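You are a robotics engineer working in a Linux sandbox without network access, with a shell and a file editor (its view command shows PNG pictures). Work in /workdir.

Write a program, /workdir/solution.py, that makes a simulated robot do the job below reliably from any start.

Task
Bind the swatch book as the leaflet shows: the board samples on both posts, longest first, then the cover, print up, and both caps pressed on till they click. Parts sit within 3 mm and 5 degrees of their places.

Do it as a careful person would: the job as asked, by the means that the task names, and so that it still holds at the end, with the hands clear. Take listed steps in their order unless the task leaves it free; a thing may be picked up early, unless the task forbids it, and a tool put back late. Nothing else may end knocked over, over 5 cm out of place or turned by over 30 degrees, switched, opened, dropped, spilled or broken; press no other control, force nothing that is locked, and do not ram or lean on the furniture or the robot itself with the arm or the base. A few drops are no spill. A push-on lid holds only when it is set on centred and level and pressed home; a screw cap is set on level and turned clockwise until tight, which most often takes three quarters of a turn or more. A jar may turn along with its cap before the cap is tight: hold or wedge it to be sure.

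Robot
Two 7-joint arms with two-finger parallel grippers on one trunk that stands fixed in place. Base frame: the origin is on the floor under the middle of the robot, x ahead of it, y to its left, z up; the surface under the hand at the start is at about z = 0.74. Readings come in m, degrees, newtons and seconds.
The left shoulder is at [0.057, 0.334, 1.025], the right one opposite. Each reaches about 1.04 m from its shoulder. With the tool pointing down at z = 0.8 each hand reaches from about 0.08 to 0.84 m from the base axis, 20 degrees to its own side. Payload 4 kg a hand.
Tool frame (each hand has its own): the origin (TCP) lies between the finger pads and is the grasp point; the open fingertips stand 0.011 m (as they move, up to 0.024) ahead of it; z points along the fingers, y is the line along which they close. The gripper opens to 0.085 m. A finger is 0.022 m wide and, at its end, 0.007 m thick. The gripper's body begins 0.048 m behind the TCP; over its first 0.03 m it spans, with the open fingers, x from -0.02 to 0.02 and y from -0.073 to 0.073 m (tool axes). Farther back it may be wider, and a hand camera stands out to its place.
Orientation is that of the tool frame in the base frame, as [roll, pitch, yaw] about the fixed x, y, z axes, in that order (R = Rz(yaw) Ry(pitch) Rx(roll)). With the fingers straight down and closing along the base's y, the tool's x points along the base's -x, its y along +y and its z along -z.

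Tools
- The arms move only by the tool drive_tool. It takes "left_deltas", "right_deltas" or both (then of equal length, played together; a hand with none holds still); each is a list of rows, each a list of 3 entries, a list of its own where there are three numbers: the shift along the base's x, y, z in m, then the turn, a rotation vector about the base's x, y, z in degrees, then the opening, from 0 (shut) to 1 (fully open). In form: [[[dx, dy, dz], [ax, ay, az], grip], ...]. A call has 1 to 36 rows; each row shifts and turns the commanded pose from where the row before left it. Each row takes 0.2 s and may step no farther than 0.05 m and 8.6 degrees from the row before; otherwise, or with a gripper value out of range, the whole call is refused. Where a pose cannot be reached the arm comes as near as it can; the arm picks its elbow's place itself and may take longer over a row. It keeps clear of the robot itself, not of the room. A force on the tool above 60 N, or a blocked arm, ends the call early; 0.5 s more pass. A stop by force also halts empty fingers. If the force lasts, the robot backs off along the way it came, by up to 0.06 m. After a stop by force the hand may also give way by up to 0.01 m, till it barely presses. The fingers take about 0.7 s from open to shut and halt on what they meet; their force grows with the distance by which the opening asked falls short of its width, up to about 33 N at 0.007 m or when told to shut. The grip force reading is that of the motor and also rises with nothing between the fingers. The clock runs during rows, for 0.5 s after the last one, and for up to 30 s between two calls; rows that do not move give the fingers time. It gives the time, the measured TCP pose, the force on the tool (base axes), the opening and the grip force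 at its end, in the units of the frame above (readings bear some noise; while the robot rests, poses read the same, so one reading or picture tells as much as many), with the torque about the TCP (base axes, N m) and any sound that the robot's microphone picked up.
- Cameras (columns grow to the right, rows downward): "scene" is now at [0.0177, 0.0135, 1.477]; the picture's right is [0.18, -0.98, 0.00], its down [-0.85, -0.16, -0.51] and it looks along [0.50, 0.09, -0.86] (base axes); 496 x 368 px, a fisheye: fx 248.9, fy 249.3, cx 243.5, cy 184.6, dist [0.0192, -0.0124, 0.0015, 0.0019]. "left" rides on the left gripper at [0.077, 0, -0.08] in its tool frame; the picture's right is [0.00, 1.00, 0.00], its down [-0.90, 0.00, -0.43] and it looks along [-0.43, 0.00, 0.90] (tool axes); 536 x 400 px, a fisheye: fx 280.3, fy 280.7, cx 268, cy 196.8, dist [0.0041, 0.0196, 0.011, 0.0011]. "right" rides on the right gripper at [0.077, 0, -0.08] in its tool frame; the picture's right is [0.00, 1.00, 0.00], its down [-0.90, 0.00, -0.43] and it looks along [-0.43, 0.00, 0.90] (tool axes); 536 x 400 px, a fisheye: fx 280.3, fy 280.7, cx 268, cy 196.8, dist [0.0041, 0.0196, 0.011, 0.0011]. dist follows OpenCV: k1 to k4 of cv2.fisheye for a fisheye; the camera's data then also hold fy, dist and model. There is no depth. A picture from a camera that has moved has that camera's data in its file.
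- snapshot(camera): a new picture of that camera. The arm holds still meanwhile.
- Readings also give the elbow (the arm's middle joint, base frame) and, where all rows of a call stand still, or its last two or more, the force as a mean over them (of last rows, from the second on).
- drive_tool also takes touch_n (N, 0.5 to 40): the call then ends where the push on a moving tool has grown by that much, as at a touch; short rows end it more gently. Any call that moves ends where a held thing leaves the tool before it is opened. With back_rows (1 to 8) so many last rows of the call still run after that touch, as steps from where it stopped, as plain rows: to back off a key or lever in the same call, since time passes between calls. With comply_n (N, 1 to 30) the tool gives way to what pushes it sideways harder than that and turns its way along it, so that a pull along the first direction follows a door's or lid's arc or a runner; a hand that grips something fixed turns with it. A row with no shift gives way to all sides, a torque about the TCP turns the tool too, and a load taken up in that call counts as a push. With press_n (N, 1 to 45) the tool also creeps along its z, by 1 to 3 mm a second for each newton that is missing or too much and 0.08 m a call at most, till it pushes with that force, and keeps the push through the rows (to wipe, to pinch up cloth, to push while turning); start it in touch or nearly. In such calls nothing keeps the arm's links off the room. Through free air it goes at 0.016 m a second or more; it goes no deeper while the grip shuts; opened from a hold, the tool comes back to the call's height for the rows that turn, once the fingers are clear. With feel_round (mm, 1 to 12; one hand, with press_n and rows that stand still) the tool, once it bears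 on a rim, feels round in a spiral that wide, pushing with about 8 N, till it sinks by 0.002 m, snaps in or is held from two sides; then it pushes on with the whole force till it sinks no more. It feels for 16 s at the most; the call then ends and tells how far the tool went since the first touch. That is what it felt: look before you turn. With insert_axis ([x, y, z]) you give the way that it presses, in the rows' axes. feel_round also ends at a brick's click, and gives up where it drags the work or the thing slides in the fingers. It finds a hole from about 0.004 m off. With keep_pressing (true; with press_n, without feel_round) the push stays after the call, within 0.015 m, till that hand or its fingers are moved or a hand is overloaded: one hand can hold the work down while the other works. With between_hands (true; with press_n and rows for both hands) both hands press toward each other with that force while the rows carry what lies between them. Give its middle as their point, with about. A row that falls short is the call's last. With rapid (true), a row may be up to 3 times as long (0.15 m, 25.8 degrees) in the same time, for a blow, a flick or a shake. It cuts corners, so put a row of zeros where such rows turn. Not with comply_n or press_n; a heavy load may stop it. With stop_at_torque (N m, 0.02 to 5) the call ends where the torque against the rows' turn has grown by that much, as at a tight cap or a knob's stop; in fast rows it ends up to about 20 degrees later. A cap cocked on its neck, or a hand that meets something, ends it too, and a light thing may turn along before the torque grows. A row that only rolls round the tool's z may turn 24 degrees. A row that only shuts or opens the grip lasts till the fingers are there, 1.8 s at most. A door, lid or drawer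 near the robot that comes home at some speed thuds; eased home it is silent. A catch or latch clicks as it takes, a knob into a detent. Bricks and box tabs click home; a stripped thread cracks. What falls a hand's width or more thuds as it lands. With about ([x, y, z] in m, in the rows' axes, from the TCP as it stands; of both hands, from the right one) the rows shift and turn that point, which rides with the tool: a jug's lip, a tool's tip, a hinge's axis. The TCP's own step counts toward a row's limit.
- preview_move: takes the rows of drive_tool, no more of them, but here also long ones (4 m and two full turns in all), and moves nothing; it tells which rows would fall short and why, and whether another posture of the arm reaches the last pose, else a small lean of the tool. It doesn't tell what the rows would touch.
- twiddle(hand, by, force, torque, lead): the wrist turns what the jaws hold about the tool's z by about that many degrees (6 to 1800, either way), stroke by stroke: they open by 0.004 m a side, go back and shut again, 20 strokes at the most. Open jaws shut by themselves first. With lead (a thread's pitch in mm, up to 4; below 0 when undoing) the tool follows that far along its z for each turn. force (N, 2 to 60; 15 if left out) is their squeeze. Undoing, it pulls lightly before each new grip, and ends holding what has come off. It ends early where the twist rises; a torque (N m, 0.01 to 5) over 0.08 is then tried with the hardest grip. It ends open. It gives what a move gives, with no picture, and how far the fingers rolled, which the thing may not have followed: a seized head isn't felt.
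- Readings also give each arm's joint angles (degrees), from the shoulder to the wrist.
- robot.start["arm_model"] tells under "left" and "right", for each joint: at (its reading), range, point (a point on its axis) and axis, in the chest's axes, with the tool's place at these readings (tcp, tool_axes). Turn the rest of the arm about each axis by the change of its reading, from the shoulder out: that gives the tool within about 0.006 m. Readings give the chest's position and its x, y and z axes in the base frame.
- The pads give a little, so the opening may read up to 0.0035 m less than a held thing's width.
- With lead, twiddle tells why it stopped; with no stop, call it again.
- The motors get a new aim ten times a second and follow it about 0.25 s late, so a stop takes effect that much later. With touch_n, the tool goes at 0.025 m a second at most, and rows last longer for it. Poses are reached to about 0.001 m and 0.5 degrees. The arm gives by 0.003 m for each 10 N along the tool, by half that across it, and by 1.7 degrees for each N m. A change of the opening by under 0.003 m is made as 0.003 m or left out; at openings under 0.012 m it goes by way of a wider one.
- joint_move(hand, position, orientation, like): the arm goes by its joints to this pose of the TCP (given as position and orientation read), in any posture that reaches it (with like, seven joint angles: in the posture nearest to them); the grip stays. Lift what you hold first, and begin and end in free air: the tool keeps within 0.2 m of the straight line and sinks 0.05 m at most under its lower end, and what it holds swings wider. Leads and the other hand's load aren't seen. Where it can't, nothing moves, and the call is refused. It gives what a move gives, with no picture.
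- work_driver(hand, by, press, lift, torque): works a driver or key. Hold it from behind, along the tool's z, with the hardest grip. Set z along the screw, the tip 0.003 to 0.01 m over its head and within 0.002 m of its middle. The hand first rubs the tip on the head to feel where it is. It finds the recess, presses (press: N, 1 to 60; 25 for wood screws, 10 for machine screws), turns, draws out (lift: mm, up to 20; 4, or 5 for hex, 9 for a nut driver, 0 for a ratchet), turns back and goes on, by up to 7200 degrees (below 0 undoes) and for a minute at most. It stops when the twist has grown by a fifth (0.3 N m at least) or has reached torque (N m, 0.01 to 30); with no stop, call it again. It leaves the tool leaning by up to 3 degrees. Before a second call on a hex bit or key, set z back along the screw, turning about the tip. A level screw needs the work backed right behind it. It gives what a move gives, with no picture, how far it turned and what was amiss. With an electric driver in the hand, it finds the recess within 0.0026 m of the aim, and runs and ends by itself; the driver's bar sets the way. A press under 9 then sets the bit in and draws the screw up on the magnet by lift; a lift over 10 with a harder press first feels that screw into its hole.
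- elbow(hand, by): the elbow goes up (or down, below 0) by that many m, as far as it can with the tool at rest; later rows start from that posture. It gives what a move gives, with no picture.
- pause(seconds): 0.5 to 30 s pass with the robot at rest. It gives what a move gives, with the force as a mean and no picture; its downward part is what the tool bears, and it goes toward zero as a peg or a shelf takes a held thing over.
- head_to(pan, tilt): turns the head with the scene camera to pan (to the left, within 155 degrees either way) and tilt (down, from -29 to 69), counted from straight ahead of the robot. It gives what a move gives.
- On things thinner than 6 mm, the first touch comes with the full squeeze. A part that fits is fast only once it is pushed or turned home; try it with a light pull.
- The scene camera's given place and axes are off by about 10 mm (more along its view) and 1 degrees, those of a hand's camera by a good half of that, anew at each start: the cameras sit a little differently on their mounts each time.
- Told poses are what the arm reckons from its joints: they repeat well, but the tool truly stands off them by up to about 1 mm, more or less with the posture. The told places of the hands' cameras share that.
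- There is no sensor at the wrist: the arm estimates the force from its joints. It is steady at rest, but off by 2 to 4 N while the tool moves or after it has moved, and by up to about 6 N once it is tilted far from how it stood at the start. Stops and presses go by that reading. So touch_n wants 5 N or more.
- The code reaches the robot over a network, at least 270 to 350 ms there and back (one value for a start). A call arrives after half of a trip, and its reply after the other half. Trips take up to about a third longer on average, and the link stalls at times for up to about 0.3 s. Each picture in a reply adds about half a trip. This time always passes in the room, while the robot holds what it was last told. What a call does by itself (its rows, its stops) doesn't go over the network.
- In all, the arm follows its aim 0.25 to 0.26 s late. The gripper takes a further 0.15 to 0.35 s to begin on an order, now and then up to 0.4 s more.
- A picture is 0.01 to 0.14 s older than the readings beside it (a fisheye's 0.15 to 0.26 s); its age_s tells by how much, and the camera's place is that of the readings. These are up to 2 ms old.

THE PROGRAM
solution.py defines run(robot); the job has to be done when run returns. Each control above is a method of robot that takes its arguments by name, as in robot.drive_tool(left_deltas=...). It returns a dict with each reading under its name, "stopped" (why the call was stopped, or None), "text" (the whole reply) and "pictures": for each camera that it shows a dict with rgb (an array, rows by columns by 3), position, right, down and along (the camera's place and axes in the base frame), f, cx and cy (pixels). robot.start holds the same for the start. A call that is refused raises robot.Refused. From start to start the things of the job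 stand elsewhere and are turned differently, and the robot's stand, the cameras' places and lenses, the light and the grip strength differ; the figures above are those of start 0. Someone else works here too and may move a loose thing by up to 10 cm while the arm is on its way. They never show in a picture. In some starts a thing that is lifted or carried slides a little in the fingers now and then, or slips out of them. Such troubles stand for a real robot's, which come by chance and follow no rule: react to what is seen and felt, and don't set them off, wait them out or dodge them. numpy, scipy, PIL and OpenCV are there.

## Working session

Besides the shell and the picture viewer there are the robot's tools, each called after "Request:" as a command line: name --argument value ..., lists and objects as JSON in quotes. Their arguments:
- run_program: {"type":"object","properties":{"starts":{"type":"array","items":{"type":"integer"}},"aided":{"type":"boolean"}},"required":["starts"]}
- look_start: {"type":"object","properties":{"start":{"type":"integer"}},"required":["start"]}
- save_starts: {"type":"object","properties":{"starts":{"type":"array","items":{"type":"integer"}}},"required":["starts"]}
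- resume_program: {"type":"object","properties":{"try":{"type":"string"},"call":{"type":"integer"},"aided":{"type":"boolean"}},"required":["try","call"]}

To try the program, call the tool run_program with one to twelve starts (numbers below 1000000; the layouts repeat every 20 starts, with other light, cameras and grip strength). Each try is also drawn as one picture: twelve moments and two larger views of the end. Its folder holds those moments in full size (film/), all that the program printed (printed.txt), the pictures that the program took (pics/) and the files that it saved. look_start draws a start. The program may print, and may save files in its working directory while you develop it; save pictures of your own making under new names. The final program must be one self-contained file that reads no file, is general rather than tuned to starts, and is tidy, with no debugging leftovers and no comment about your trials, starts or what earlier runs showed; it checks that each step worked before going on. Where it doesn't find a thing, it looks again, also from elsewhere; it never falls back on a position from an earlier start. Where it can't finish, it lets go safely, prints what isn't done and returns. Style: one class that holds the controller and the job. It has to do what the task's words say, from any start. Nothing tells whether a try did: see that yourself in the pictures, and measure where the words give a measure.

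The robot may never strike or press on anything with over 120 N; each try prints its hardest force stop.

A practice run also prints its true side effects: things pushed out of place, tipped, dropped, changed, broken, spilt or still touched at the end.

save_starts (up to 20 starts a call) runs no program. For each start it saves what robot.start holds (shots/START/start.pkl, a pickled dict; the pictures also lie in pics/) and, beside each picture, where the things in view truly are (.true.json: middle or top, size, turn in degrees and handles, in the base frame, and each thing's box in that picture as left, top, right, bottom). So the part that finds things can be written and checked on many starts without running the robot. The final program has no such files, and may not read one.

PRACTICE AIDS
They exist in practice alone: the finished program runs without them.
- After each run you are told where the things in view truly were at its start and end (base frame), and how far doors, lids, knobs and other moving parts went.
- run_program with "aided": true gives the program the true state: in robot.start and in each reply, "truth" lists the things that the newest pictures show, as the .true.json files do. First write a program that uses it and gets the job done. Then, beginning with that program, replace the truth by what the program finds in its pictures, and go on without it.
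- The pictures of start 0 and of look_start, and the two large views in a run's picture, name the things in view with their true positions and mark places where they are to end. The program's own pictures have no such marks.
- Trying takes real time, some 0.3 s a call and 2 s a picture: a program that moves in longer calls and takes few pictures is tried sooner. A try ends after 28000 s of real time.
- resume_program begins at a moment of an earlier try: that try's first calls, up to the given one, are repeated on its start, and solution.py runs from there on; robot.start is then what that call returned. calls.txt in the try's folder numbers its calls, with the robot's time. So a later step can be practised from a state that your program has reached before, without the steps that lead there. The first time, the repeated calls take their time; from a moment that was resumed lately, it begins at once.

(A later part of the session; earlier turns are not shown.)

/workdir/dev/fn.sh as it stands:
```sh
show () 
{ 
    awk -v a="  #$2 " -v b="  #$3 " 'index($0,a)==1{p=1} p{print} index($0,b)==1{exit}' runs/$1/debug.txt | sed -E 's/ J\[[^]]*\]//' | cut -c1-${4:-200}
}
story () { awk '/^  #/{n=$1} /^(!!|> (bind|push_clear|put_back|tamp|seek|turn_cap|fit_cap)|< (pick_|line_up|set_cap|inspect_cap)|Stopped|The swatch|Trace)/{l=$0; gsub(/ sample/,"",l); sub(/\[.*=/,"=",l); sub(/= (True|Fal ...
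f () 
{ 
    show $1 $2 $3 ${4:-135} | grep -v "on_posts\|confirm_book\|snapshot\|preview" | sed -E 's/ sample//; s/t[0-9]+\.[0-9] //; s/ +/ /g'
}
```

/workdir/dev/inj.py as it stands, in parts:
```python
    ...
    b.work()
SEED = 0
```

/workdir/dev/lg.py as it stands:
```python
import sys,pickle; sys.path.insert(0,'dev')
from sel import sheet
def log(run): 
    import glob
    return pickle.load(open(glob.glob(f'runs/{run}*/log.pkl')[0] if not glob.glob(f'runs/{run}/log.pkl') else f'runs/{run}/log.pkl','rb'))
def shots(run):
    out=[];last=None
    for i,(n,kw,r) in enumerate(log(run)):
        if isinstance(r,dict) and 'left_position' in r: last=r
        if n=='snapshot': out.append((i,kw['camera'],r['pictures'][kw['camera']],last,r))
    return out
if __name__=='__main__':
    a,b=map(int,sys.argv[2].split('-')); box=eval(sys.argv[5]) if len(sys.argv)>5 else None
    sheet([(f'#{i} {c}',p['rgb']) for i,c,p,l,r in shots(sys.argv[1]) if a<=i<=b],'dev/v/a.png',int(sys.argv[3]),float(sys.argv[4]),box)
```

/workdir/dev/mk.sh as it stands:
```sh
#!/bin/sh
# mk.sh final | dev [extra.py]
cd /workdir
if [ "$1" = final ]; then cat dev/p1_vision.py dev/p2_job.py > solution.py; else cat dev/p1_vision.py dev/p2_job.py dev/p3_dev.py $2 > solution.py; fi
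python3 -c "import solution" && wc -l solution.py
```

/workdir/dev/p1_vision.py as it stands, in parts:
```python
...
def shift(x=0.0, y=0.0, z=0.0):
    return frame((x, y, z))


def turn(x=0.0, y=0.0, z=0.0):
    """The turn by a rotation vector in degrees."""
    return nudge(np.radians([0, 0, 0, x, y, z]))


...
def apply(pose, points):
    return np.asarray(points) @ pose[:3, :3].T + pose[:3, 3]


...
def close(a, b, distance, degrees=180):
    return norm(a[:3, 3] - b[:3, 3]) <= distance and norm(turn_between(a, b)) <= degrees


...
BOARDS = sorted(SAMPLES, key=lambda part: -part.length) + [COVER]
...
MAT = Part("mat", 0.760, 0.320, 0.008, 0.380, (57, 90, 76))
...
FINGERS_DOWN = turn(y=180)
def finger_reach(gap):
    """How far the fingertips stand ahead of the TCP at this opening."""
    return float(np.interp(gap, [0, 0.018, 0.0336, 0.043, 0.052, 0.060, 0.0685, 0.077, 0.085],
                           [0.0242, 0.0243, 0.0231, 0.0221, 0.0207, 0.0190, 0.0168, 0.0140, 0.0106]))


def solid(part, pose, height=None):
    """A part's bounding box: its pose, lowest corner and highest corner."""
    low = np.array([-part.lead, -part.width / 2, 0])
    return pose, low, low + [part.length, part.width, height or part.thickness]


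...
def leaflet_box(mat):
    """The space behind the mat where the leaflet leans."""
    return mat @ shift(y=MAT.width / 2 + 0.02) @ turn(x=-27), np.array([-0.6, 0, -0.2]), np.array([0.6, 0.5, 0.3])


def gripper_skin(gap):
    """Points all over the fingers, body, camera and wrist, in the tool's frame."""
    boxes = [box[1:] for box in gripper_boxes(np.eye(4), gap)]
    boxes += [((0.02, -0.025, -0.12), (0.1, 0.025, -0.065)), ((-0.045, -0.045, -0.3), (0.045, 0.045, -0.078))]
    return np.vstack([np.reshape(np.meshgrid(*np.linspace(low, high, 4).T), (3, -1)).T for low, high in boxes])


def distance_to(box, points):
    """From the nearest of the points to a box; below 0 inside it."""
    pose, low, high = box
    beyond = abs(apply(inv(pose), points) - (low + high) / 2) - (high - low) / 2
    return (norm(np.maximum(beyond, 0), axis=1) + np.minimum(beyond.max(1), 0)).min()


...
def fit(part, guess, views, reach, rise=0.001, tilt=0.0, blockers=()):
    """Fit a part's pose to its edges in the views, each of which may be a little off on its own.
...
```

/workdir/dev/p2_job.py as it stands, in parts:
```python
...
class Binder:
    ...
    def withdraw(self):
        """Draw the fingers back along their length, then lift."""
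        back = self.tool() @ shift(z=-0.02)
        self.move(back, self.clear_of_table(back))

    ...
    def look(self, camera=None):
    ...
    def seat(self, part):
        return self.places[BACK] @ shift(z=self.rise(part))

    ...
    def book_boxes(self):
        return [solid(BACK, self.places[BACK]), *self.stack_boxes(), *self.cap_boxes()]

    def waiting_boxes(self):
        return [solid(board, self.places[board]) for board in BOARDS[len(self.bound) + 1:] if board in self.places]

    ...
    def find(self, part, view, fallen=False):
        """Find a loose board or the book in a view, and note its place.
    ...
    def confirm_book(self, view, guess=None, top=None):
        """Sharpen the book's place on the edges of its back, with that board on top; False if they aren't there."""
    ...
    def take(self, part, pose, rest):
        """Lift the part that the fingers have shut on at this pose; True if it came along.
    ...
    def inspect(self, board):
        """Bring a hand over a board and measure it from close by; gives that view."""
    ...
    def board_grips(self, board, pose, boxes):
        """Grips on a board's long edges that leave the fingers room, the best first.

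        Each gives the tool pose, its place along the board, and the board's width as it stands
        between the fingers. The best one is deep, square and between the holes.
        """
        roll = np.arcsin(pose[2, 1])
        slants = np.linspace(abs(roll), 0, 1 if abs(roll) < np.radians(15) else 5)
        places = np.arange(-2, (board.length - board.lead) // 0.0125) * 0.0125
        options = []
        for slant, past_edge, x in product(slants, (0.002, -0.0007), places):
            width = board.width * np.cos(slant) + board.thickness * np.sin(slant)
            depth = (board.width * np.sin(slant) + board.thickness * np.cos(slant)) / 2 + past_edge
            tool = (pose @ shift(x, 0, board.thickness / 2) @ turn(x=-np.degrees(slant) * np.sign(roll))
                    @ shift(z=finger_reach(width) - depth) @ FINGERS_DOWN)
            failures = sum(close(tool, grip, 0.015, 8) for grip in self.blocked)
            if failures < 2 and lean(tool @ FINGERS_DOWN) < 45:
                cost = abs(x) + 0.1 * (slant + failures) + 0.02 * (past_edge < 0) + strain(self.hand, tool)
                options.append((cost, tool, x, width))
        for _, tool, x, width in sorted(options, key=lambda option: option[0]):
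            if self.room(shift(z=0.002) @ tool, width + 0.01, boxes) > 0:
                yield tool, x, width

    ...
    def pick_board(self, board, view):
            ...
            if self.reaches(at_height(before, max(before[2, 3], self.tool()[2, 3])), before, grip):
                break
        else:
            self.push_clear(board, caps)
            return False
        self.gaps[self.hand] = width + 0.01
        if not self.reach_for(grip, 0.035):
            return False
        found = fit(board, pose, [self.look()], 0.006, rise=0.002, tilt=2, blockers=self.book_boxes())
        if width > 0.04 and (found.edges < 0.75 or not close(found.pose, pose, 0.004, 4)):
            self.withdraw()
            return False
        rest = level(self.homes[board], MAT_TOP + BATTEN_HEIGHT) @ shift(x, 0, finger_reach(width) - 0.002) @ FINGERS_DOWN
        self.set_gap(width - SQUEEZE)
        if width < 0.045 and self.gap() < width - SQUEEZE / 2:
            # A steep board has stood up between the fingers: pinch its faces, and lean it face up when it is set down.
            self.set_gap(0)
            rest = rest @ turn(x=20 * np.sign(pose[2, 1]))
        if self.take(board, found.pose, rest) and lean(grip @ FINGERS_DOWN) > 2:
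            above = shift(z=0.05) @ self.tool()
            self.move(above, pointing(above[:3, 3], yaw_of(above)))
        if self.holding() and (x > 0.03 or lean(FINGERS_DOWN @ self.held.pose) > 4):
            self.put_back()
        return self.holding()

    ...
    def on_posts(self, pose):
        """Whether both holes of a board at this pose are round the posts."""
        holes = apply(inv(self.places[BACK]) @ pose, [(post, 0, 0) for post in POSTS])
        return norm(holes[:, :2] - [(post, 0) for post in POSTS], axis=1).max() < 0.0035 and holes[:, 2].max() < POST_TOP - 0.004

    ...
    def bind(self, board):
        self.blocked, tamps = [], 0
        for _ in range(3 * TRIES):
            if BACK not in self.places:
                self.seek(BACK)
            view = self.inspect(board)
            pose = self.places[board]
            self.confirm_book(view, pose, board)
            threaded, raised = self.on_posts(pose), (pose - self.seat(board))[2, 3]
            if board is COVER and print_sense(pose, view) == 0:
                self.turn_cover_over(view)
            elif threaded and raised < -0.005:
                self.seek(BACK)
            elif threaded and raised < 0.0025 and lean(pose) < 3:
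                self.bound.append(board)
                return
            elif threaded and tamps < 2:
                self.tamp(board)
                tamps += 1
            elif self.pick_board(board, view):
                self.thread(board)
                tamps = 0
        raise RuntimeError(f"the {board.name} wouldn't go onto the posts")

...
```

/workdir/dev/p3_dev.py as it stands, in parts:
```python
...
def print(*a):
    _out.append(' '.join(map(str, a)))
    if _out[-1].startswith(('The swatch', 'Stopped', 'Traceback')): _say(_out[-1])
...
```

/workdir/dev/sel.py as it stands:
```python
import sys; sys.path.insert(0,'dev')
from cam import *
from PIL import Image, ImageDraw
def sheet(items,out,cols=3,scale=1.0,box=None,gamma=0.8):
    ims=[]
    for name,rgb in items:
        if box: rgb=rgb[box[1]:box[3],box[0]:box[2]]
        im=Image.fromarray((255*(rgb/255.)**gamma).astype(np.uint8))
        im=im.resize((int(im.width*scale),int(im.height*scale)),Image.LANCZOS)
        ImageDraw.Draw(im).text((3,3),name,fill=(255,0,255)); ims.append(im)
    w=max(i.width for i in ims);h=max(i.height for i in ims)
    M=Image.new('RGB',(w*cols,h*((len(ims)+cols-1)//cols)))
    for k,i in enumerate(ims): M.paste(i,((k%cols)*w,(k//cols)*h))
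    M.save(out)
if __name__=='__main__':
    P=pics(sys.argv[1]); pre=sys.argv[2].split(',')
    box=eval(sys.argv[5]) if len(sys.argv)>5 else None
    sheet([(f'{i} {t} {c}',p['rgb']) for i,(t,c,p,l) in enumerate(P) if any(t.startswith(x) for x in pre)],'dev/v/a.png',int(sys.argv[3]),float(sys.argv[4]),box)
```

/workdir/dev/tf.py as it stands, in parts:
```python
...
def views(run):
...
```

```bash
cd /workdir && python3 dev/lg.py 019_start15 245-255 2 1 && cat > dev/tg.py <<'EOF'
import sys; sys.path.insert(0,'dev'); sys.path.insert(0,'.')
from tb import *
run='019_start15'
for i,cam,v,T,mat in tf.views(run):
    if i==256:
        b=Binder(SimpleNamespace(start=None)); b.mat=mat; b.hand='right'
        for p,t in T.items():
            z=t['centre'][2]-p.thickness/2
            pose=shift(*t['centre'][:2],z)@turn(z=t['yaw'])@shift(-(p.length/2-p.lead))
            b.places[p]=pose
            print(p.name,t['centre'],t['yaw'],t['tilt'])
        b.bound=BOARDS[:3]
        red=BOARDS[3]
        f=b.find(red,v,True); pose=b.places[red]; print(pose)
        print('mat',mat)
        for x in np.arange(-2,10)*0.0125:
            for pe in (0.002,-0.0007):
                tool=pose@shift(x,0,red.thickness/2)@shift(z=finger_reach(0.052)-(red.thickness/2+pe))@FINGERS_DOWN
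                tool=shift(z=0.002)@tool
                skin=apply(tool,gripper_skin(0.062))
                boxes=[solid(MAT,mat),*b.book_boxes(),*b.waiting_boxes()]
                print(round(x*1e3),pe,np.array([distance_to(bx,skin)-0.002 for bx in boxes])*1e3, round((distance_to(leaflet_box(mat),skin)-0.005)*1e3,1))
EOF
python3 dev/tg.py
```

```text
honeycomb sample [0.551, -0.001, 0.761] -89.0 0
double wall sample [0.551, 0.011, 0.769] -89.0 0
foam sample [0.549, 0.022, 0.775] -89.0 0
red flute sample [0.607, -0.081, 0.75] -89.0 0
grey chip sample [0.497, 0.25, 0.758] -87.0 0
gold foil sample [0.497, -0.25, 0.758] -93.0 0
cover [0.387, 0.03, 0.758] -90.0 0
back [0.551, -0.001, 0.777] -89.0 0
[[ 0.   1.  -0.   0.6]
 [-1.   0.   0.  -0. ]
 [ 0.   0.   1.   0.7]
 [ 0.   0.   0.   1. ]]
mat [[ 0.   1.   0.   0.5]
 [-1.   0.   0.  -0. ]
 [ 0.   0.   1.   0.7]
 [ 0.   0.   0.   1. ]]
-25 0.002 [  0.2  -5.4  -6.7  -3.4  -4.5 134.7 159.7 123.4] 17.4
-25 -0.0007 [  2.9  -4.1  -6.1  -5.2  -2.  136.2 160.3 124.1] 18.7
-12 0.002 [  0.3  -5.4  -6.8  -3.5  -4.5 144.3 147.5 123.5] 17.4
-12 -0.0007 [  3.   -4.   -6.1  -5.1  -2.  145.6 148.1 124.2] 18.7
0 0.002 [  0.4  -5.5  -6.9  -3.5  -4.5 154.2 135.4 124.1] 17.5
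0 -0.0007 [  3.1  -4.   -6.2  -5.1  -1.9 155.5 136.1 124.8] 18.7
12 0.002 [  0.4  -5.6  -6.9  -3.6  -4.5 164.5 123.3 126. ] 17.5
12 -0.0007 [  3.1  -3.9  -6.3  -5.   -1.8 165.7 124.1 126.7] 18.7
25 0.002 [  0.5  -5.7  -7.   -3.7  -4.5 175.1 111.4 129.1] 17.5
25 -0.0007 [  3.2  -3.8  -6.4  -4.9  -1.8 176.3 112.2 129.7] 18.7
38 0.002 [  0.6  -5.7  -7.   -3.7  -4.4 186.   99.5 133.2] 17.5
38 -0.0007 [  3.3  -3.7  -6.4  -4.8  -1.7 187.  100.4 133.9] 18.7
50 0.002 [  0.7  -5.8  -7.   -3.7   2.9 197.   87.9 138.3] 17.5
50 -0.0007 [  3.4  -3.7  -6.5  -4.8   2.9 198.   88.9 139. ] 18.7
62 0.002 [  0.7  -5.9  -7.   -3.7  15.4 208.2  76.5 144.4] 17.5
62 -0.0007 [  3.4  -3.6  -6.5  -4.7  15.4 209.1  77.6 145. ] 18.7
75 0.002 [  0.8  -5.9  -6.9   3.9  27.9 219.5  65.5 151.2] 17.5
75 -0.0007 [  3.5  -3.5  -6.5   3.9  27.9 220.4  66.8 151.8] 18.7
88 0.002 [  0.9  -3.1  -3.3  16.4  29.3 231.   55.1 158.7] 17.5
88 -0.0007 [  3.6  -3.1  -3.3  16.4  31.9 231.8  56.7 159.2] 18.7
100 0.002 [  0.9   5.5   5.2  28.9  29.3 242.5  45.7 166.8] 17.5
100 -0.0007 [  3.6   6.6   6.3  28.9  32.  243.3  47.6 167.3] 18.7
112 0.002 [  1.   17.5  17.5  34.3  29.3 254.2  38.1 175.4] 17.5
112 -0.0007 [  3.7  18.3  17.9  37.   32.  254.9  40.4 175.9] 18.7
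```

View /workdir/dev/v/a.png

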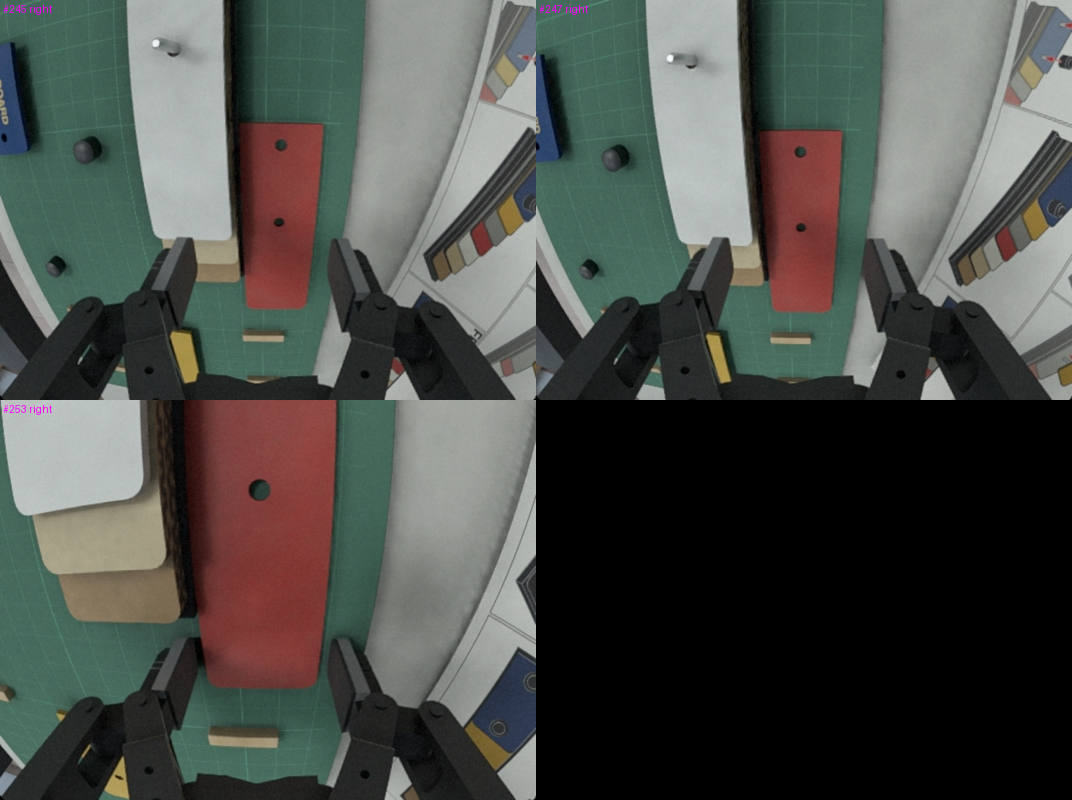

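```bash
cd /workdir && . dev/fn.sh; show 019_start15 244 258 220; grep -n "find (back\|find (gold\|find (grey\|find (cover\|confirm_book.*True" runs/019_start15/debug.txt | cut -c1-200 | tail -22
```

```text
  #244 t452.6 r [596.3 -47.8 839. ] [179.8   0.2  90.6] F[-0.8  0.2  0.1] gap 62.4  
  #245 snapshot {'camera': 'right'} 
< find (red flute sample, view) = [607.7, -43.6, 747.5] h-89.8 l0.6 e0.83 r0.93 s0.89 m0.31 
  #246 t459.6 r [607.1 -43.2 840.1] [-179.7    0.1   90.1] F[-1.8  1.5  0.2] gap 62.4  
  #247 snapshot {'camera': 'right'} 
< find (red flute sample, view) = [607.9, -43.6, 747.6] h-89.8 l0.5 e0.83 r0.93 s1.00 m0.34 
< confirm_book (view, [607.9, -43.3, 748.4] h-89.8 l0.5, red flute sample) = False [549.1, 72.5, 748.0] h-89.1 l0.0
< on_posts ([607.9, -43.3, 748.4] h-89.8 l0.5) = False 
< caps_in (view) = ([471.5 -14.  757.8]) 
  #248 preview_move  ['every row is in reach']
  #249 t468.4 r [ 608.5 -143.4  840. ] [179.6   0.1  90.2] F[-0.6  0.3  0.2] gap 62.4  
  #250 t470.8 r [ 608.4 -143.1  802. ] [-179.9    0.    90.2] F[-0.3  0.7  1.8] gap 62.4 {'touch_n': 6} 
  #251 t472.0 r [ 608.4 -143.1  802. ] [-179.8    0.5   90.2] F[-0.3  1.2  1.3] gap 62.4  
  #252 t474.7 r [ 608.2 -142.5  767.1] [-179.8    0.5   90.2] F[-1.1  0.7  2. ] gap 62.4 {'touch_n': 6} 
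  #253 snapshot {'camera': 'right'} 
  #254 t476.9 r [ 608.4 -142.4  840.1] [179.9   0.4  90.2] F[-1.1  2.1  0.2] gap 62.4  
< pick_board (red flute sample, view) = False 
  #255 t478.7 r [607.5 -43.3 839.1] [-180.    -0.1   90.3] F[-1.   0.1  0.8] gap 62.4  
  #256 snapshot {'camera': 'right'} 
< find (red flute sample, view) = [607.6, -43.5, 747.6] h-89.8 l0.3 e0.86 r0.95 s0.88 m0.30 
< confirm_book (view, [607.6, -43.2, 748.3] h-89.8 l0.3, red flute sample) = True [607.7, -46.9, 748.0] h-89.5 l0.0
< on_posts ([607.6, -43.2, 748.3] h-89.8 l0.3) = False 
< caps_in (view) = ([471.  -14.1 757.5]) 
> push_clear (red flute sample, (([471.0, -14.1, 757.5] h0.0 l0.0, [-10. -10. -10.], [10. 10. 10.])))
Stopped: the red flute sample lies where the fingers can't take it. Not done: the red flute sample on the posts, the grey chip sample on the posts, the gold foil sample on the posts, the cover on the posts, the first cap
  #257 t489.7 r [ 399.4 -420.7 1020.5] [-180.    -0.2   90.3] F[-0.6  1.7  0.5] gap 62.4  
89:< find (grey chip sample, view) = [496.3, 272.1, 759.1] h-86.6 l0.6 e1.00 r1.00 s1.00 m0.05 
90:< find (cover, view) = [385.9, 21.4, 753.3] h-89.1 l0.9 e0.99 r0.88 s1.00 m0.14 
91:< find (back, view) = [545.6, 71.9, 750.9] h-89.4 l0.0 e1.00 r0.00 s0.39 m0.16 
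96:< find (grey chip sample, view) = [492.8, 273.6, 758.2] h-86.7 l0.9 e1.00 r1.00 s1.00 m0.08 
97:< find (gold foil sample, view) = None 
98:< find (cover, view) = [383.4, 26.5, 754.5] h-90.1 l0.6 e1.00 r1.00 s0.52 m0.14 
99:< find (back, view) = [553.0, 72.6, 746.4] h-89.8 l0.0 e0.99 r0.00 s1.00 m0.19 
102:< find (grey chip sample, view) = [499.7, 277.8, 758.5] h-86.6 l0.4 e1.00 r1.00 s1.00 m0.10 
168:< find (back, view) = [549.0, 74.5, 746.9] h-89.9 l0.0 e0.90 r0.00 s0.45 m0.25 
169:< confirm_book (view) = True [548.7, 74.5, 748.0] h-90.0 l0.0
173:< confirm_book (view) = True [548.6, 73.5, 748.0] h-89.9 l0.0
187:< confirm_book (view, [548.4, 73.8, 756.7] h-89.8 l0.2, honeycomb sample) = True [548.4, 73.4, 748.0] h-90.1 l0.0
208:< find (back, view) = [548.0, 73.6, 755.4] h-89.7 l0.8 e0.97 r0.85 s0.66 m0.15 
279:< find (back, view) = [549.6, 72.9, 755.7] h-88.5 l0.4 e0.95 r1.00 s0.60 m0.13 
284:< confirm_book (view) = True [551.0, 72.9, 748.0] h-88.7 l0.0
298:< confirm_book (view, [550.8, 72.9, 766.9] h-88.6 l0.1, double wall sample) = True [550.6, 72.8, 748.0] h-89.0 l0.0
364:< find (back, view) = [551.6, 72.9, 765.4] h-89.0 l0.4 e1.00 r0.90 s0.61 m0.12 
365:< confirm_book (view) = True [551.0, 73.2, 748.0] h-89.5 l0.0
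369:< confirm_book (view) = True [550.1, 72.8, 748.0] h-89.4 l0.0
381:< confirm_book (view, [549.6, 72.3, 773.7] h-89.2 l0.2, foam sample) = True [550.0, 73.0, 748.0] h-89.4 l0.0
402:< find (back, view) = [549.3, 72.6, 773.3] h-89.1 l0.9 e1.00 r0.82 s0.66 m0.14 
451:< confirm_book (view, [607.6, -43.2, 748.3] h-89.8 l0.3, red flute sample) = True [607.7, -46.9, 748.0] h-89.5 l0.0
```

```bash
cd /workdir && python3 - <<'EOF'
p='dev/p2_job.py'; s=open(p).read()
old='''        found = fit(board, pose, [self.look()], 0.006, rise=0.002, tilt=2, blockers=self.book_boxes())
        if width > 0.04 and (found.edges < 0.75 or not close(found.pose, pose, 0.004, 4)):
            self.withdraw()
            return False
'''
new='''        found = fit(board, pose, [self.look()], 0.006, rise=0.002, tilt=2, blockers=self.book_boxes())
        if found.edges > 0.75 and close(found.pose, pose, 0.004, 4):
            pose = found.pose
        elif x < 0.03 and width > 0.04 and not self.blocked:
            self.blocked.append(grip)
            self.withdraw()
            return False
'''
assert old in s; s=s.replace(old,new)
old='if self.take(board, found.pose, rest) and lean'
assert old in s; s=s.replace(old,'if self.take(board, pose, rest) and lean')
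old='cost = abs(x) + 0.1 * (slant + failures)'
assert old in s; s=s.replace(old,'cost = abs(x - 0.001) + 0.1 * (slant + failures)')
old='''            view = self.inspect(board)
            pose = self.places[board]
            self.confirm_book(view, pose, board)
            threaded, raised = self.on_posts(pose), (pose - self.seat(board))[2, 3]
'''
new='''            threaded = board in self.places and self.on_posts(self.places[board])
            view = self.inspect(board)
            pose = self.places[board]
            raised = (pose - self.seat(board))[2, 3]
            if threaded and raised > -0.005:
                self.confirm_book(view, pose, board)
            threaded = self.on_posts(pose)
'''
assert old in s; s=s.replace(old,new)
open(p,'w').write(s)
EOF
sed -i 's/^SEED = 0/SEED = 0/' dev/inj.py; sh dev/mk.sh dev dev/inj.py; . dev/fn.sh; for r in 019_start26 019_start15; do story $r; done; cat runs/019_start26/printed.txt | cut -c1-200
```

```text
1626 solution.py
#38 bind ;#48 pick  True;#50 !! DROP honeycomb at 50;#54 line_up False;#58 push_clear;#65 pick  False;#74 pick  False;#84 pick  False;#93 pick  False;#102 pick  False;#111 pick  False;#120 pick  False;#129 pick  False;#138 pick  False;#147 pick  False;#156 pick  False;#165 pick  False;#175 pick  False;#184 pick  False;#184 Stopped: the honeycomb wouldn't go onto ;
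#38 bind ;#49 pick  True;#49 !! DROP honeycomb at 160;#53 line_up False;#65 put_back ;#69 pick  False;#79 pick  True;#86 line_up True;#92 bind ;#102 pick Tru;#104 !! DROP double wall at 16;#108 line_up False;#114 push_clear;#122 pick Fal;#135 put_back ;#139 pick Fal;#149 pick Tru;#156 line_up True;#162 bind ;#173 pick  True;#173 !! DROP foam at 190;#177 line_up False;#189 put_back ;#193 pick  False;#203 pick  True;#208 line_up True;#214 bind ;#224 pick  True;#226 !! DROP red flute at 10;#230 line_up False;#234 push_clear;#242 pick  False;#254 pick  False;#256 push_clear;#256 Stopped: the red flute lies where the fi;
Stopped: the honeycomb sample wouldn't go onto the posts. Not done: the honeycomb sample on the posts, the double wall sample on the posts, the foam sample on the posts, the red flute sample on the po
```

Request:
run_program --starts '[15,26,4,16,18,19]' --aided true

```text
start 15: the program ran to its end; ended at 1022 s after 583 calls; force stops 0; side effects: none; picture: runs/020_start15/film.png
truly, at the start (base frame, m): honeycomb board sample middle [0.397, 0.25, 0.761], turned -88.0 degrees; double wall board sample middle [0.597, 0.25, 0.759], turned -92.0 degrees; foam board sample middle [0.397, -0.25, 0.758], turned -89.0 degrees; red flute board sample middle [0.597, -0.25, 0.758], turned -91.0 degrees; grey chip board sample middle [0.497, 0.25, 0.758], turned -87.0 degrees; gold foil board sample middle [0.497, -0.25, 0.758], turned -93.0 degrees; swatch book cover middle [0.387, 0.03, 0.758], turned -90.0 degrees; post cap middle [0.469, -0.015, 0.755], turned 70.0 degrees; post cap middle [0.391, -0.129, 0.755], turned -146.0 degrees; swatch book back middle [0.547, 0.0, 0.777], turned -90.0 degrees; swatch work board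 middle [0.497, 0.0, 0.748], turned -90.0 degrees; swatch book leaflet middle [0.823, -0.086, 0.873], turned -100.0 degrees
truly, at the end (base frame, m): honeycomb board sample middle [0.549, -0.001, 0.761], turned -90.0 degrees; double wall board sample middle [0.548, 0.011, 0.769], turned -91.0 degrees; foam board sample middle [0.547, 0.023, 0.775], turned -91.0 degrees; red flute board sample middle [0.549, 0.035, 0.78], turned -90.0 degrees; grey chip board sample middle [0.549, 0.046, 0.783], turned -91.0 degrees; gold foil board sample middle [0.549, 0.058, 0.787], turned -90.0 degrees; swatch book cover middle [0.548, 0.073, 0.792], turned -90.0 degrees; post cap middle [0.548, 0.045, 0.804], turned 153.0 degrees; post cap middle [0.549, 0.101, 0.804], turned -150.0 degrees; yellow t-shirt middle [0.551, 0.709, 0.77], its own corners (two of the hem, then the upper outer ends) [[0.521, 0.697, 0.751], [0.546, 0.692, 0.741], [0.611, 0.624, 0.741], [0.527, 0.81, 0.742]], the middle of its top edge [0.597, 0.727, 0.742], 22% lying open
The swatch book is bound.

start 26: the program ran to its end; ended at 1109 s after 647 calls; force stops 0; side effects: none; picture: runs/020_start26/film.png
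truly, at the start (base frame, m): honeycomb board sample middle [0.347, 0.35, 0.761], turned -88.0 degrees; double wall board sample middle [0.547, 0.35, 0.759], turned -92.0 degrees; foam board sample middle [0.347, -0.15, 0.758], turned -89.0 degrees; red flute board sample middle [0.547, -0.15, 0.758], turned -91.0 degrees; grey chip board sample middle [0.447, 0.35, 0.758], turned -87.0 degrees; gold foil board sample middle [0.447, -0.15, 0.758], turned -93.0 degrees; swatch book cover middle [0.337, 0.13, 0.758], turned -90.0 degrees; post cap middle [0.409, 0.146, 0.755], turned 8.0 degrees; post cap middle [0.256, 0.201, 0.747], turned -46.0 degrees; swatch work board middle [0.447, 0.1, 0.748], turned -90.0 degrees; swatch book back middle [0.497, 0.1, 0.777], turned -90.0 degrees; swatch book leaflet middle [0.761, 0.152, 0.873], turned -85.0 degrees
truly, at the end (base frame, m): honeycomb board sample middle [0.498, 0.099, 0.761], turned -90.0 degrees; double wall board sample middle [0.498, 0.112, 0.769], turned -90.0 degrees; foam board sample middle [0.498, 0.123, 0.775], turned -90.0 degrees; red flute board sample middle [0.498, 0.135, 0.78], turned -90.0 degrees; grey chip board sample middle [0.497, 0.148, 0.783], turned -90.0 degrees; gold foil board sample middle [0.498, 0.16, 0.787], turned -90.0 degrees; swatch book cover middle [0.498, 0.173, 0.792], turned -90.0 degrees; post cap middle [0.497, 0.146, 0.804], turned -8.0 degrees; post cap middle [0.497, 0.202, 0.804], turned 176.0 degrees; swatch work board middle [0.447, 0.1, 0.748], turned -90.0 degrees; swatch book back middle [0.497, 0.1, 0.777], turned -90.0 degrees
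The swatch book is bound.

start 4: the program ran to its end; ended at 1218 s after 631 calls; force stops 0; side effects: none; picture: runs/020_start4/film.png
truly, at the start (base frame, m): honeycomb board sample middle [0.397, 0.25, 0.761], turned -88.0 degrees; double wall board sample middle [0.597, 0.25, 0.759], turned -92.0 degrees; foam board sample middle [0.397, -0.25, 0.758], turned -89.0 degrees; red flute board sample middle [0.597, -0.25, 0.758], turned -91.0 degrees; grey chip board sample middle [0.497, 0.25, 0.758], turned -87.0 degrees; gold foil board sample middle [0.497, -0.25, 0.758], turned -93.0 degrees; swatch book cover middle [0.387, 0.03, 0.758], turned -90.0 degrees; post cap middle [0.442, 0.009, 0.755], turned 44.0 degrees; post cap middle [0.34, 0.212, 0.755], turned -140.0 degrees; swatch work board middle [0.497, 0.0, 0.748], turned -90.0 degrees; swatch book back middle [0.547, 0.0, 0.777], turned -90.0 degrees; yellow t-shirt middle [0.551, 0.709, 0.77], its own corners (two of the hem, then the upper outer ends) [[0.521, 0.697, 0.751], [0.546, 0.692, 0.741], [0.611, 0.624, 0.741], [0.527, 0.81, 0.742]], the middle of its top edge [0.597, 0.727, 0.742], 22% lying open; swatch book leaflet middle [0.818, 0.118, 0.873], turned -92.0 degrees
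truly, at the end (base frame, m): honeycomb board sample middle [0.551, -0.004, 0.761], turned -93.0 degrees; double wall board sample middle [0.55, 0.008, 0.769], turned -93.0 degrees; foam board sample middle [0.551, 0.02, 0.775], turned -93.0 degrees; red flute board sample middle [0.553, 0.033, 0.78], turned -93.0 degrees; grey chip board sample middle [0.554, 0.044, 0.783], turned -93.0 degrees; gold foil board sample middle [0.554, 0.056, 0.787], turned -92.0 degrees; swatch book cover middle [0.555, 0.07, 0.792], turned -92.0 degrees; post cap middle [0.553, 0.043, 0.804], turned -99.0 degrees; post cap middle [0.556, 0.099, 0.804], turned 130.0 degrees; yellow t-shirt middle [0.551, 0.709, 0.77], its own corners (two of the hem, then the upper outer ends) [[0.521, 0.697, 0.751], [0.546, 0.692, 0.741], [0.611, 0.624, 0.741], [0.527, 0.81, 0.742]], the middle of its top edge [0.597, 0.727, 0.742], 22% lying open
The swatch book is bound.

start 16: the program ran to its end; ended at 601 s after 327 calls; force stops 0; side effects: none; picture: runs/020_start16/film.png
truly, at the start (base frame, m): honeycomb board sample middle [0.297, 0.3, 0.761], turned -88.0 degrees; double wall board sample middle [0.497, 0.3, 0.759], turned -92.0 degrees; foam board sample middle [0.297, -0.2, 0.758], turned -89.0 degrees; red flute board sample middle [0.497, -0.2, 0.758], turned -91.0 degrees; grey chip board sample middle [0.397, 0.3, 0.758], turned -87.0 degrees; gold foil board sample middle [0.397, -0.2, 0.758], turned -93.0 degrees; swatch book cover middle [0.287, 0.08, 0.758], turned -90.0 degrees; post cap middle [0.386, 0.096, 0.755], turned -35.0 degrees; post cap middle [0.228, 0.079, 0.751], turned 179.0 degrees; swatch work board middle [0.397, 0.05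, 0.748], turned -90.0 degrees; swatch book back middle [0.447, 0.05, 0.777], turned -90.0 degrees; swatch book leaflet middle [0.736, 0.047, 0.873], turned -83.0 degrees; yellow t-shirt middle [0.451, 0.759, 0.77], its own corners (two of the hem, then the upper outer ends) [[0.421, 0.747, 0.751], [0.446, 0.742, 0.741], [0.511, 0.674, 0.741], [0.427, 0.86, 0.742]], the middle of its top edge [0.497, 0.777, 0.742], 22% lying open
truly, at the end (base frame, m): honeycomb board sample middle [0.449, 0.049, 0.761], turned -90.0 degrees; double wall board sample middle [0.448, 0.061, 0.769], turned -90.0 degrees; foam board sample middle [0.447, 0.074, 0.775], turned -90.0 degrees; red flute board sample middle [0.448, 0.086, 0.78], turned -90.0 degrees; grey chip board sample middle [0.447, 0.098, 0.784], turned -89.0 degrees; gold foil board sample middle [0.407, 0.102, 0.77], turned -89.0 degrees; swatch book cover middle [0.287, 0.08, 0.758], turned -90.0 degrees; post cap middle [0.372, 0.1, 0.755], turned -22.0 degrees; post cap middle [0.228, 0.079, 0.751], turned 179.0 degrees; yellow t-shirt middle [0.451, 0.759, 0.77], its own corners (two of the hem, then the upper outer ends) [[0.421, 0.747, 0.751], [0.446, 0.742, 0.741], [0.511, 0.674, 0.741], [0.427, 0.86, 0.742]], the middle of its top edge [0.497, 0.777, 0.742], 22% lying open
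Stopped: the gold foil sample lies where the fingers can't take it. Not done: the gold foil sample on the posts, the cover on the posts, the first cap pressed home, the second cap pressed home.

start 18: the program ran to its end; ended at 905 s after 524 calls; force stops 0; side effects: none; picture: runs/020_start18/film.png
truly, at the start (base frame, m): honeycomb board sample middle [0.347, 0.25, 0.761], turned -88.0 degrees; double wall board sample middle [0.547, 0.25, 0.759], turned -92.0 degrees; foam board sample middle [0.347, -0.25, 0.758], turned -89.0 degrees; red flute board sample middle [0.547, -0.25, 0.758], turned -91.0 degrees; grey chip board sample middle [0.447, 0.25, 0.758], turned -87.0 degrees; gold foil board sample middle [0.447, -0.25, 0.758], turned -93.0 degrees; swatch book cover middle [0.337, 0.03, 0.758], turned -90.0 degrees; post cap middle [0.39, 0.023, 0.755], turned 135.0 degrees; post cap middle [0.587, -0.091, 0.755], turned -162.0 degrees; swatch book back middle [0.497, 0.0, 0.777], turned -90.0 degrees; swatch work board middle [0.447, 0.0, 0.748], turned -90.0 degrees; swatch book leaflet middle [0.778, -0.075, 0.873], turned -88.0 degrees
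truly, at the end (base frame, m): honeycomb board sample middle [0.498, -0.001, 0.761], turned -90.0 degrees; double wall board sample middle [0.498, 0.012, 0.769], turned -90.0 degrees; foam board sample middle [0.497, 0.023, 0.775], turned -90.0 degrees; red flute board sample middle [0.497, 0.036, 0.78], turned -90.0 degrees; grey chip board sample middle [0.498, 0.048, 0.783], turned -90.0 degrees; gold foil board sample middle [0.497, 0.059, 0.787], turned -90.0 degrees; swatch book cover middle [0.497, 0.073, 0.792], turned -89.0 degrees; yellow t-shirt middle [0.502, 0.709, 0.77], its own corners (two of the hem, then the upper outer ends) [[0.471, 0.696, 0.751], [0.496, 0.692, 0.741], [0.561, 0.624, 0.741], [0.478, 0.809, 0.742]], the middle of its top edge [0.547, 0.726, 0.742], 22% lying open
The swatch book is bound.

start 19: the program ran to its end; ended at 912 s after 544 calls; force stops 0; side effects: none; picture: runs/020_start19/film.png
truly, at the start (base frame, m): honeycomb board sample middle [0.297, 0.15, 0.761], turned -88.0 degrees; double wall board sample middle [0.497, 0.15, 0.759], turned -92.0 degrees; foam board sample middle [0.297, -0.35, 0.758], turned -89.0 degrees; red flute board sample middle [0.497, -0.35, 0.758], turned -91.0 degrees; grey chip board sample middle [0.397, 0.15, 0.758], turned -87.0 degrees; gold foil board sample middle [0.397, -0.35, 0.758], turned -93.0 degrees; swatch book cover middle [0.287, -0.07, 0.758], turned -90.0 degrees; post cap middle [0.31, -0.001, 0.755], turned -14.0 degrees; post cap middle [0.225, -0.173, 0.747], turned 161.0 degrees; swatch book leaflet middle [0.724, 0.002, 0.873], turned -79.0 degrees; swatch book back middle [0.447, -0.1, 0.777], turned -90.0 degrees; swatch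 work board middle [0.397, -0.1, 0.748], turned -90.0 degrees
truly, at the end (base frame, m): honeycomb board sample middle [0.447, -0.101, 0.761], turned -90.0 degrees; double wall board sample middle [0.447, -0.089, 0.769], turned -90.0 degrees; foam board sample middle [0.448, -0.077, 0.775], turned -90.0 degrees; red flute board sample middle [0.448, -0.064, 0.78], turned -90.0 degrees; grey chip board sample middle [0.448, -0.052, 0.783], turned -90.0 degrees; gold foil board sample middle [0.448, -0.041, 0.787], turned -90.0 degrees; swatch book cover middle [0.447, -0.026, 0.792], turned -90.0 degrees; post cap middle [0.448, -0.055, 0.804], turned -6.0 degrees; post cap middle [0.447, 0.001, 0.804], turned -96.0 degrees; yellow t-shirt middle [0.451, 0.609, 0.77], its own corners (two of the hem, then the upper outer ends) [[0.421, 0.597, 0.751], [0.446, 0.592, 0.741], [0.511, 0.524, 0.741], [0.427, 0.71, 0.742]], the middle of its top edge [0.497, 0.627, 0.742], 22% lying open; swatch book back middle [0.448, -0.101, 0.777], turned -90.0 degrees; swatch work board middle [0.397, -0.1, 0.748], turned -90.0 degrees
The swatch book is bound.
```

```bash
cd /workdir && . dev/fn.sh; story 020_start16; f 020_start16 300 327 190; ls runs/020_start18 runs/020_start18/film
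```

```text
#38 bind ;#48 pick  True;#50 !! DROP honeycomb at 24;#54 line_up False;#66 pick  True;#73 line_up True;#79 bind ;#89 pick Tru;#91 !! DROP double wall at 38;#95 line_up False;#108 put_back ;#112 pick Fal;#122 pick Tru;#129 line_up True;#135 bind ;#148 pick  True;#150 !! DROP foam at 31;#154 line_up False;#159 push_clear;#166 pick  False;#177 put_back ;#181 pick  False;#195 pick  True;#202 line_up True;#209 bind ;#222 pick  True;#224 !! DROP red flute at 41;#228 line_up False;#233 push_clear;#240 pick  False;#252 put_back ;#256 pick  False;#268 pick  True;#275 line_up True;#282 bind ;#292 pick  True;#294 !! DROP grey chip at 2;#298 line_up False;#302 bind ;#315 pick  True;#317 !! DROP gold foil at 25;#321 line_up False;#326 push_clear;#326 Stopped: the gold foil lies where the fi;
< find (grey chip, view) = [448.2, 126.1, 782.7] h-89.6 l0.1 e0.99 r0.97 s1.00 m0.18 
 #301 l [447.4 126.2 839. ] [-179.9 -0.1 90.2] F[-2. 0.9 -1.8] gap 62.1 
< find (grey chip, view) = [448.5, 125.8, 782.6] h-89.6 l0.4 e0.99 r0.88 s1.00 m0.19 
< bind (grey chip) = None 
> bind (gold foil)
 #303 l [ 400. 419.1 1020.8] [179.7 0.3 90.1] F[-2.5 0.3 -1.6] gap 62.1 
 #304 r [ 391.6 -167.2 839.3] [-179.7 0. 87.3] F[ 0.9 -0.5 -1.3] gap 62.4 
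< find (gold foil, view) = [398.6, -185.3, 756.3] h-93.1 l0.2 e1.00 r1.00 s1.00 m0.11 
 #306 r [ 398.8 -185.5 839.9] [179.8 -0.2 86.8] F[-0.5 1.2 -1. ] gap 62.4 
< find (gold foil, view) = [398.6, -185.1, 756.3] h-93.1 l0.7 e0.98 r1.00 s1.00 m0.11 
 #309 r [ 398.7 -185.3 839.8] [179.8 -0.1 86.8] F[-0.4 1.2 -1. ] gap 62.4 
 #310 r [ 397.6 -185.2 809.3] [-179.7 0. 87.2] F[ 1. -1.4 -0.1] gap 62.4 {'touch_n': 6} 
 #311 r [ 399.3 -184.7 809.8] [179.8 -0.2 86.7] F[ 0.7 -0.5 -0.7] gap 62.4 
 #312 r [ 398.8 -185.3 774.5] [-180. 0.2 87.1] F[ 0.3 -0.6 -1.1] gap 62.4 {'touch_n': 6} 
 #314 r [ 398.9 -185.3 774.7] [-180. 0.2 87. ] F[ 0.3 -0.6 -0.7] gap 52.0 
 #315 r [ 398.5 -185. 839.8] [-180. 0.2 87. ] F[ 0.2 -0.8 -1. ] gap 52.0 
< pick_board (gold foil, view) = True 
 #316 r [375.3 94.7 839.3] [179.9 -0.1 90.4] F[ 0.7 0. -0.4] gap 52.0 
< measure_hold (view) = True [-0.0, 0.7, -18.9] h-0.4 l0.3
< find (back, view) = [448.0, 125.0, 781.4] h-89.5 l0.3 e1.00 r0.93 s0.74 m0.14 
!! DROP gold foil at 25
 #318 r [426.5 115.1 839. ] [-179.7 0.6 90.9] F[-0.6 -0.6 -1.2] gap 64.0 
 #319 r [426.5 115.1 839. ] [-179.7 0.6 90.9] F[-0.6 -0.6 -1.2] gap 49.3 
 #320 r [426.6 115.1 839. ] [-179.7 0.6 90.9] F[-0.6 -0.6 -1.2] gap 62.1 
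 #321 r [426.6 115.7 859.6] [-179.8 0.4 90.9] F[ 0.4 -0.4 -1. ] gap 62.1 
< line_up ([0.0, 0.0, 59.0] h0.0 l0.0) = False [448.6, 124.0, 748.0] h-89.5 l0.0
 #322 r [ 400. -421.5 1019.2] [-179.9 -0.1 90.1] F[ 1.1 0.3 -1.7] gap 62.1 
 #323 l [426.8 115.4 874.4] [179.9 -0.1 90.1] F[-2.2 1.1 -1.1] gap 62.1 
< find (gold foil, view) = [409.3, 115.9, 766.7] h-89.5 l54.8 e0.99 r0.97 s1.00 m0.11 
 #325 l [410.3 117. 845.8] [-179.7 0.1 90.6] F[-1.4 0. -0.7] gap 62.1 
< find (gold foil, view) = [409.6, 115.9, 766.9] h-89.6 l54.6 e0.99 r0.82 s0.99 m0.14 
< caps_in (view) = ([373.8 102.1 757.2], [230.6 82.2 753.2]) 
> push_clear (gold foil, (([373.8, 102.1, 757.2] h0.0 l0.0, [-10. -10. -10.], [10. 10. 10.]), ([230.6, 82.2, 753.2] h0.0 l0.0, [-10. -10. -10.], [10. 10. 10.])))
Stopped: the gold foil lies where the fingers can't take it. Not done: the gold foil sample on the posts, the cover on the posts, the first cap pressed home, the second cap pressed ho
 #327 l [ 399.8 420.4 1019.5] [-179.9 0. 90.1] F[-2. -0.2 -1.3] gap 62.1 
runs/020_start18:
cal.pkl
calls.txt
debug.txt
film
film.png
log.pkl
pics
printed.txt
solution.py

runs/020_start18/film:
00_0s.png
01_41s.png
02_71s.png
03_114s.png
04_167s.png
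05_209s.png
06_291s.png
07_364s.png
08_511s.png
09_702s.png
10_779s.png
11_905s.png
```

View /workdir/runs/020_start18/film.png

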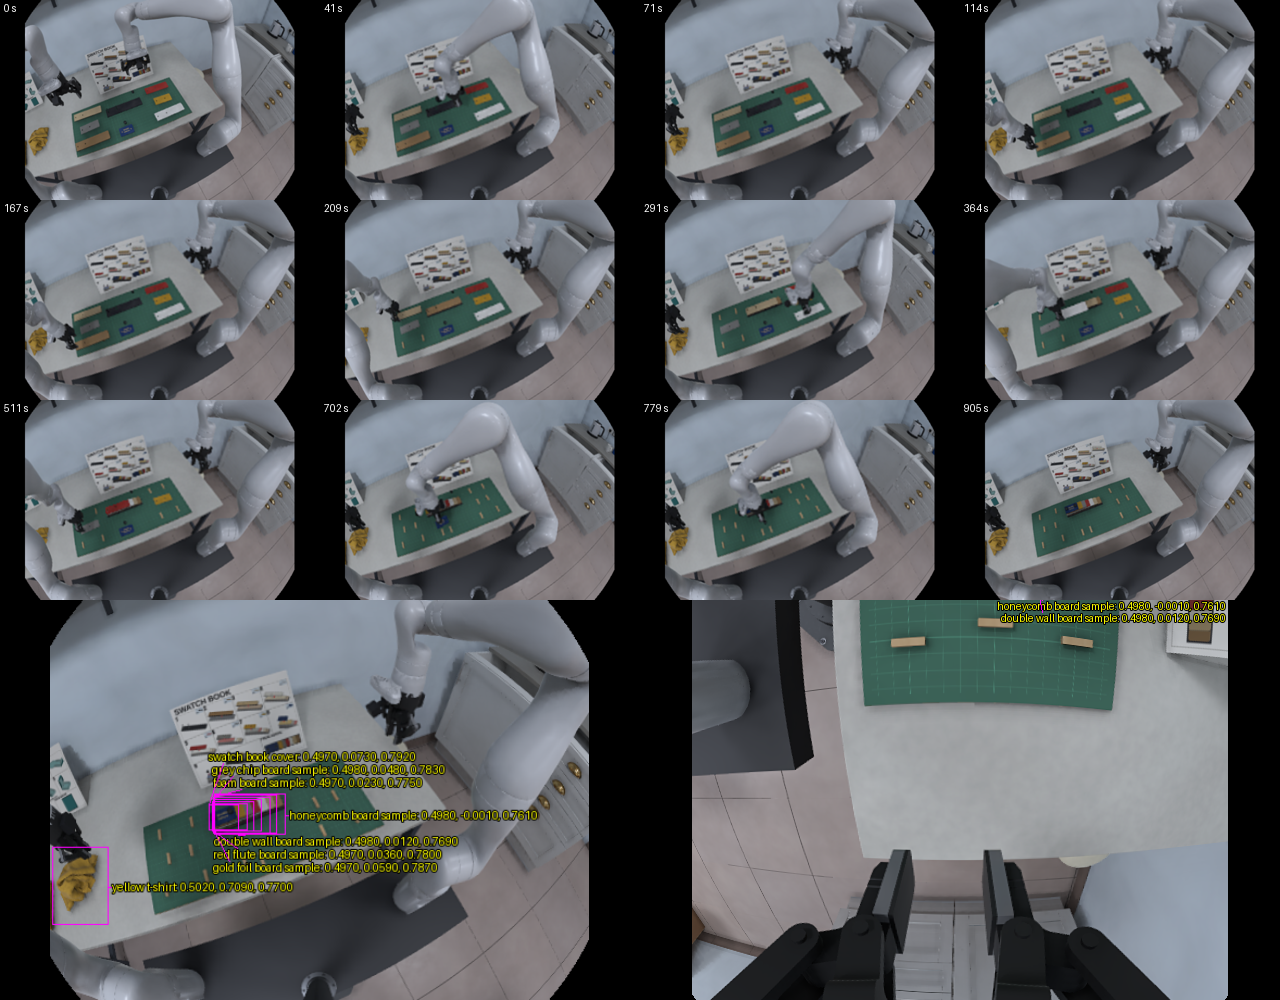

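```bash
cd /workdir && . dev/fn.sh; tail -12 runs/020_start18/debug.txt | sed -E 's/ J\[[^]]*\]//' | cut -c1-200; python3 dev/lg.py 020_start18 515-524 2 1; cp dev/v/a.png dev/v/b.png; python3 dev/lg.py 020_start16 323-327 2 1
```

```text
  #519 t896.3 r [496.5  98.9 839.2] [-179.7    0.5   90.6] F[-0.2  0.1 -0.2] gap 0.0  
  #520 t897.6 r [498.1  99.5 853.6] [-179.9   -0.2   90.6] F[-0.2  2.8  0.8] gap 0.0  
  #521 t899.2 r [498.1  99.6 853.6] [-179.9   -0.2   90.6] F[-0.1  2.7  0.7] gap 30.0  
< press_cap (-0.028) = None 
  #522 t900.4 r [496.7  89.5 849.3] [180.   -0.2  90.6] F[0.7 1.9 0.8] gap 30.0  
  #523 snapshot {'camera': 'right'} 
< find (back, view) = [497.4, 71.9, 789.5] h-89.7 l0.7 e1.00 r0.00 s0.38 m0.12 
< confirm_book (view) = True [497.7, 72.2, 748.0] h-89.7 l0.0
< cap_on (-0.028) = True 
< fit_cap_on (-0.028) = None 
The swatch book is bound.
  #524 t904.7 r [ 400.3 -420.4 1018.8] [179.9   0.   90.1] F[-0.6  0.8  0. ] gap 30.0  
```

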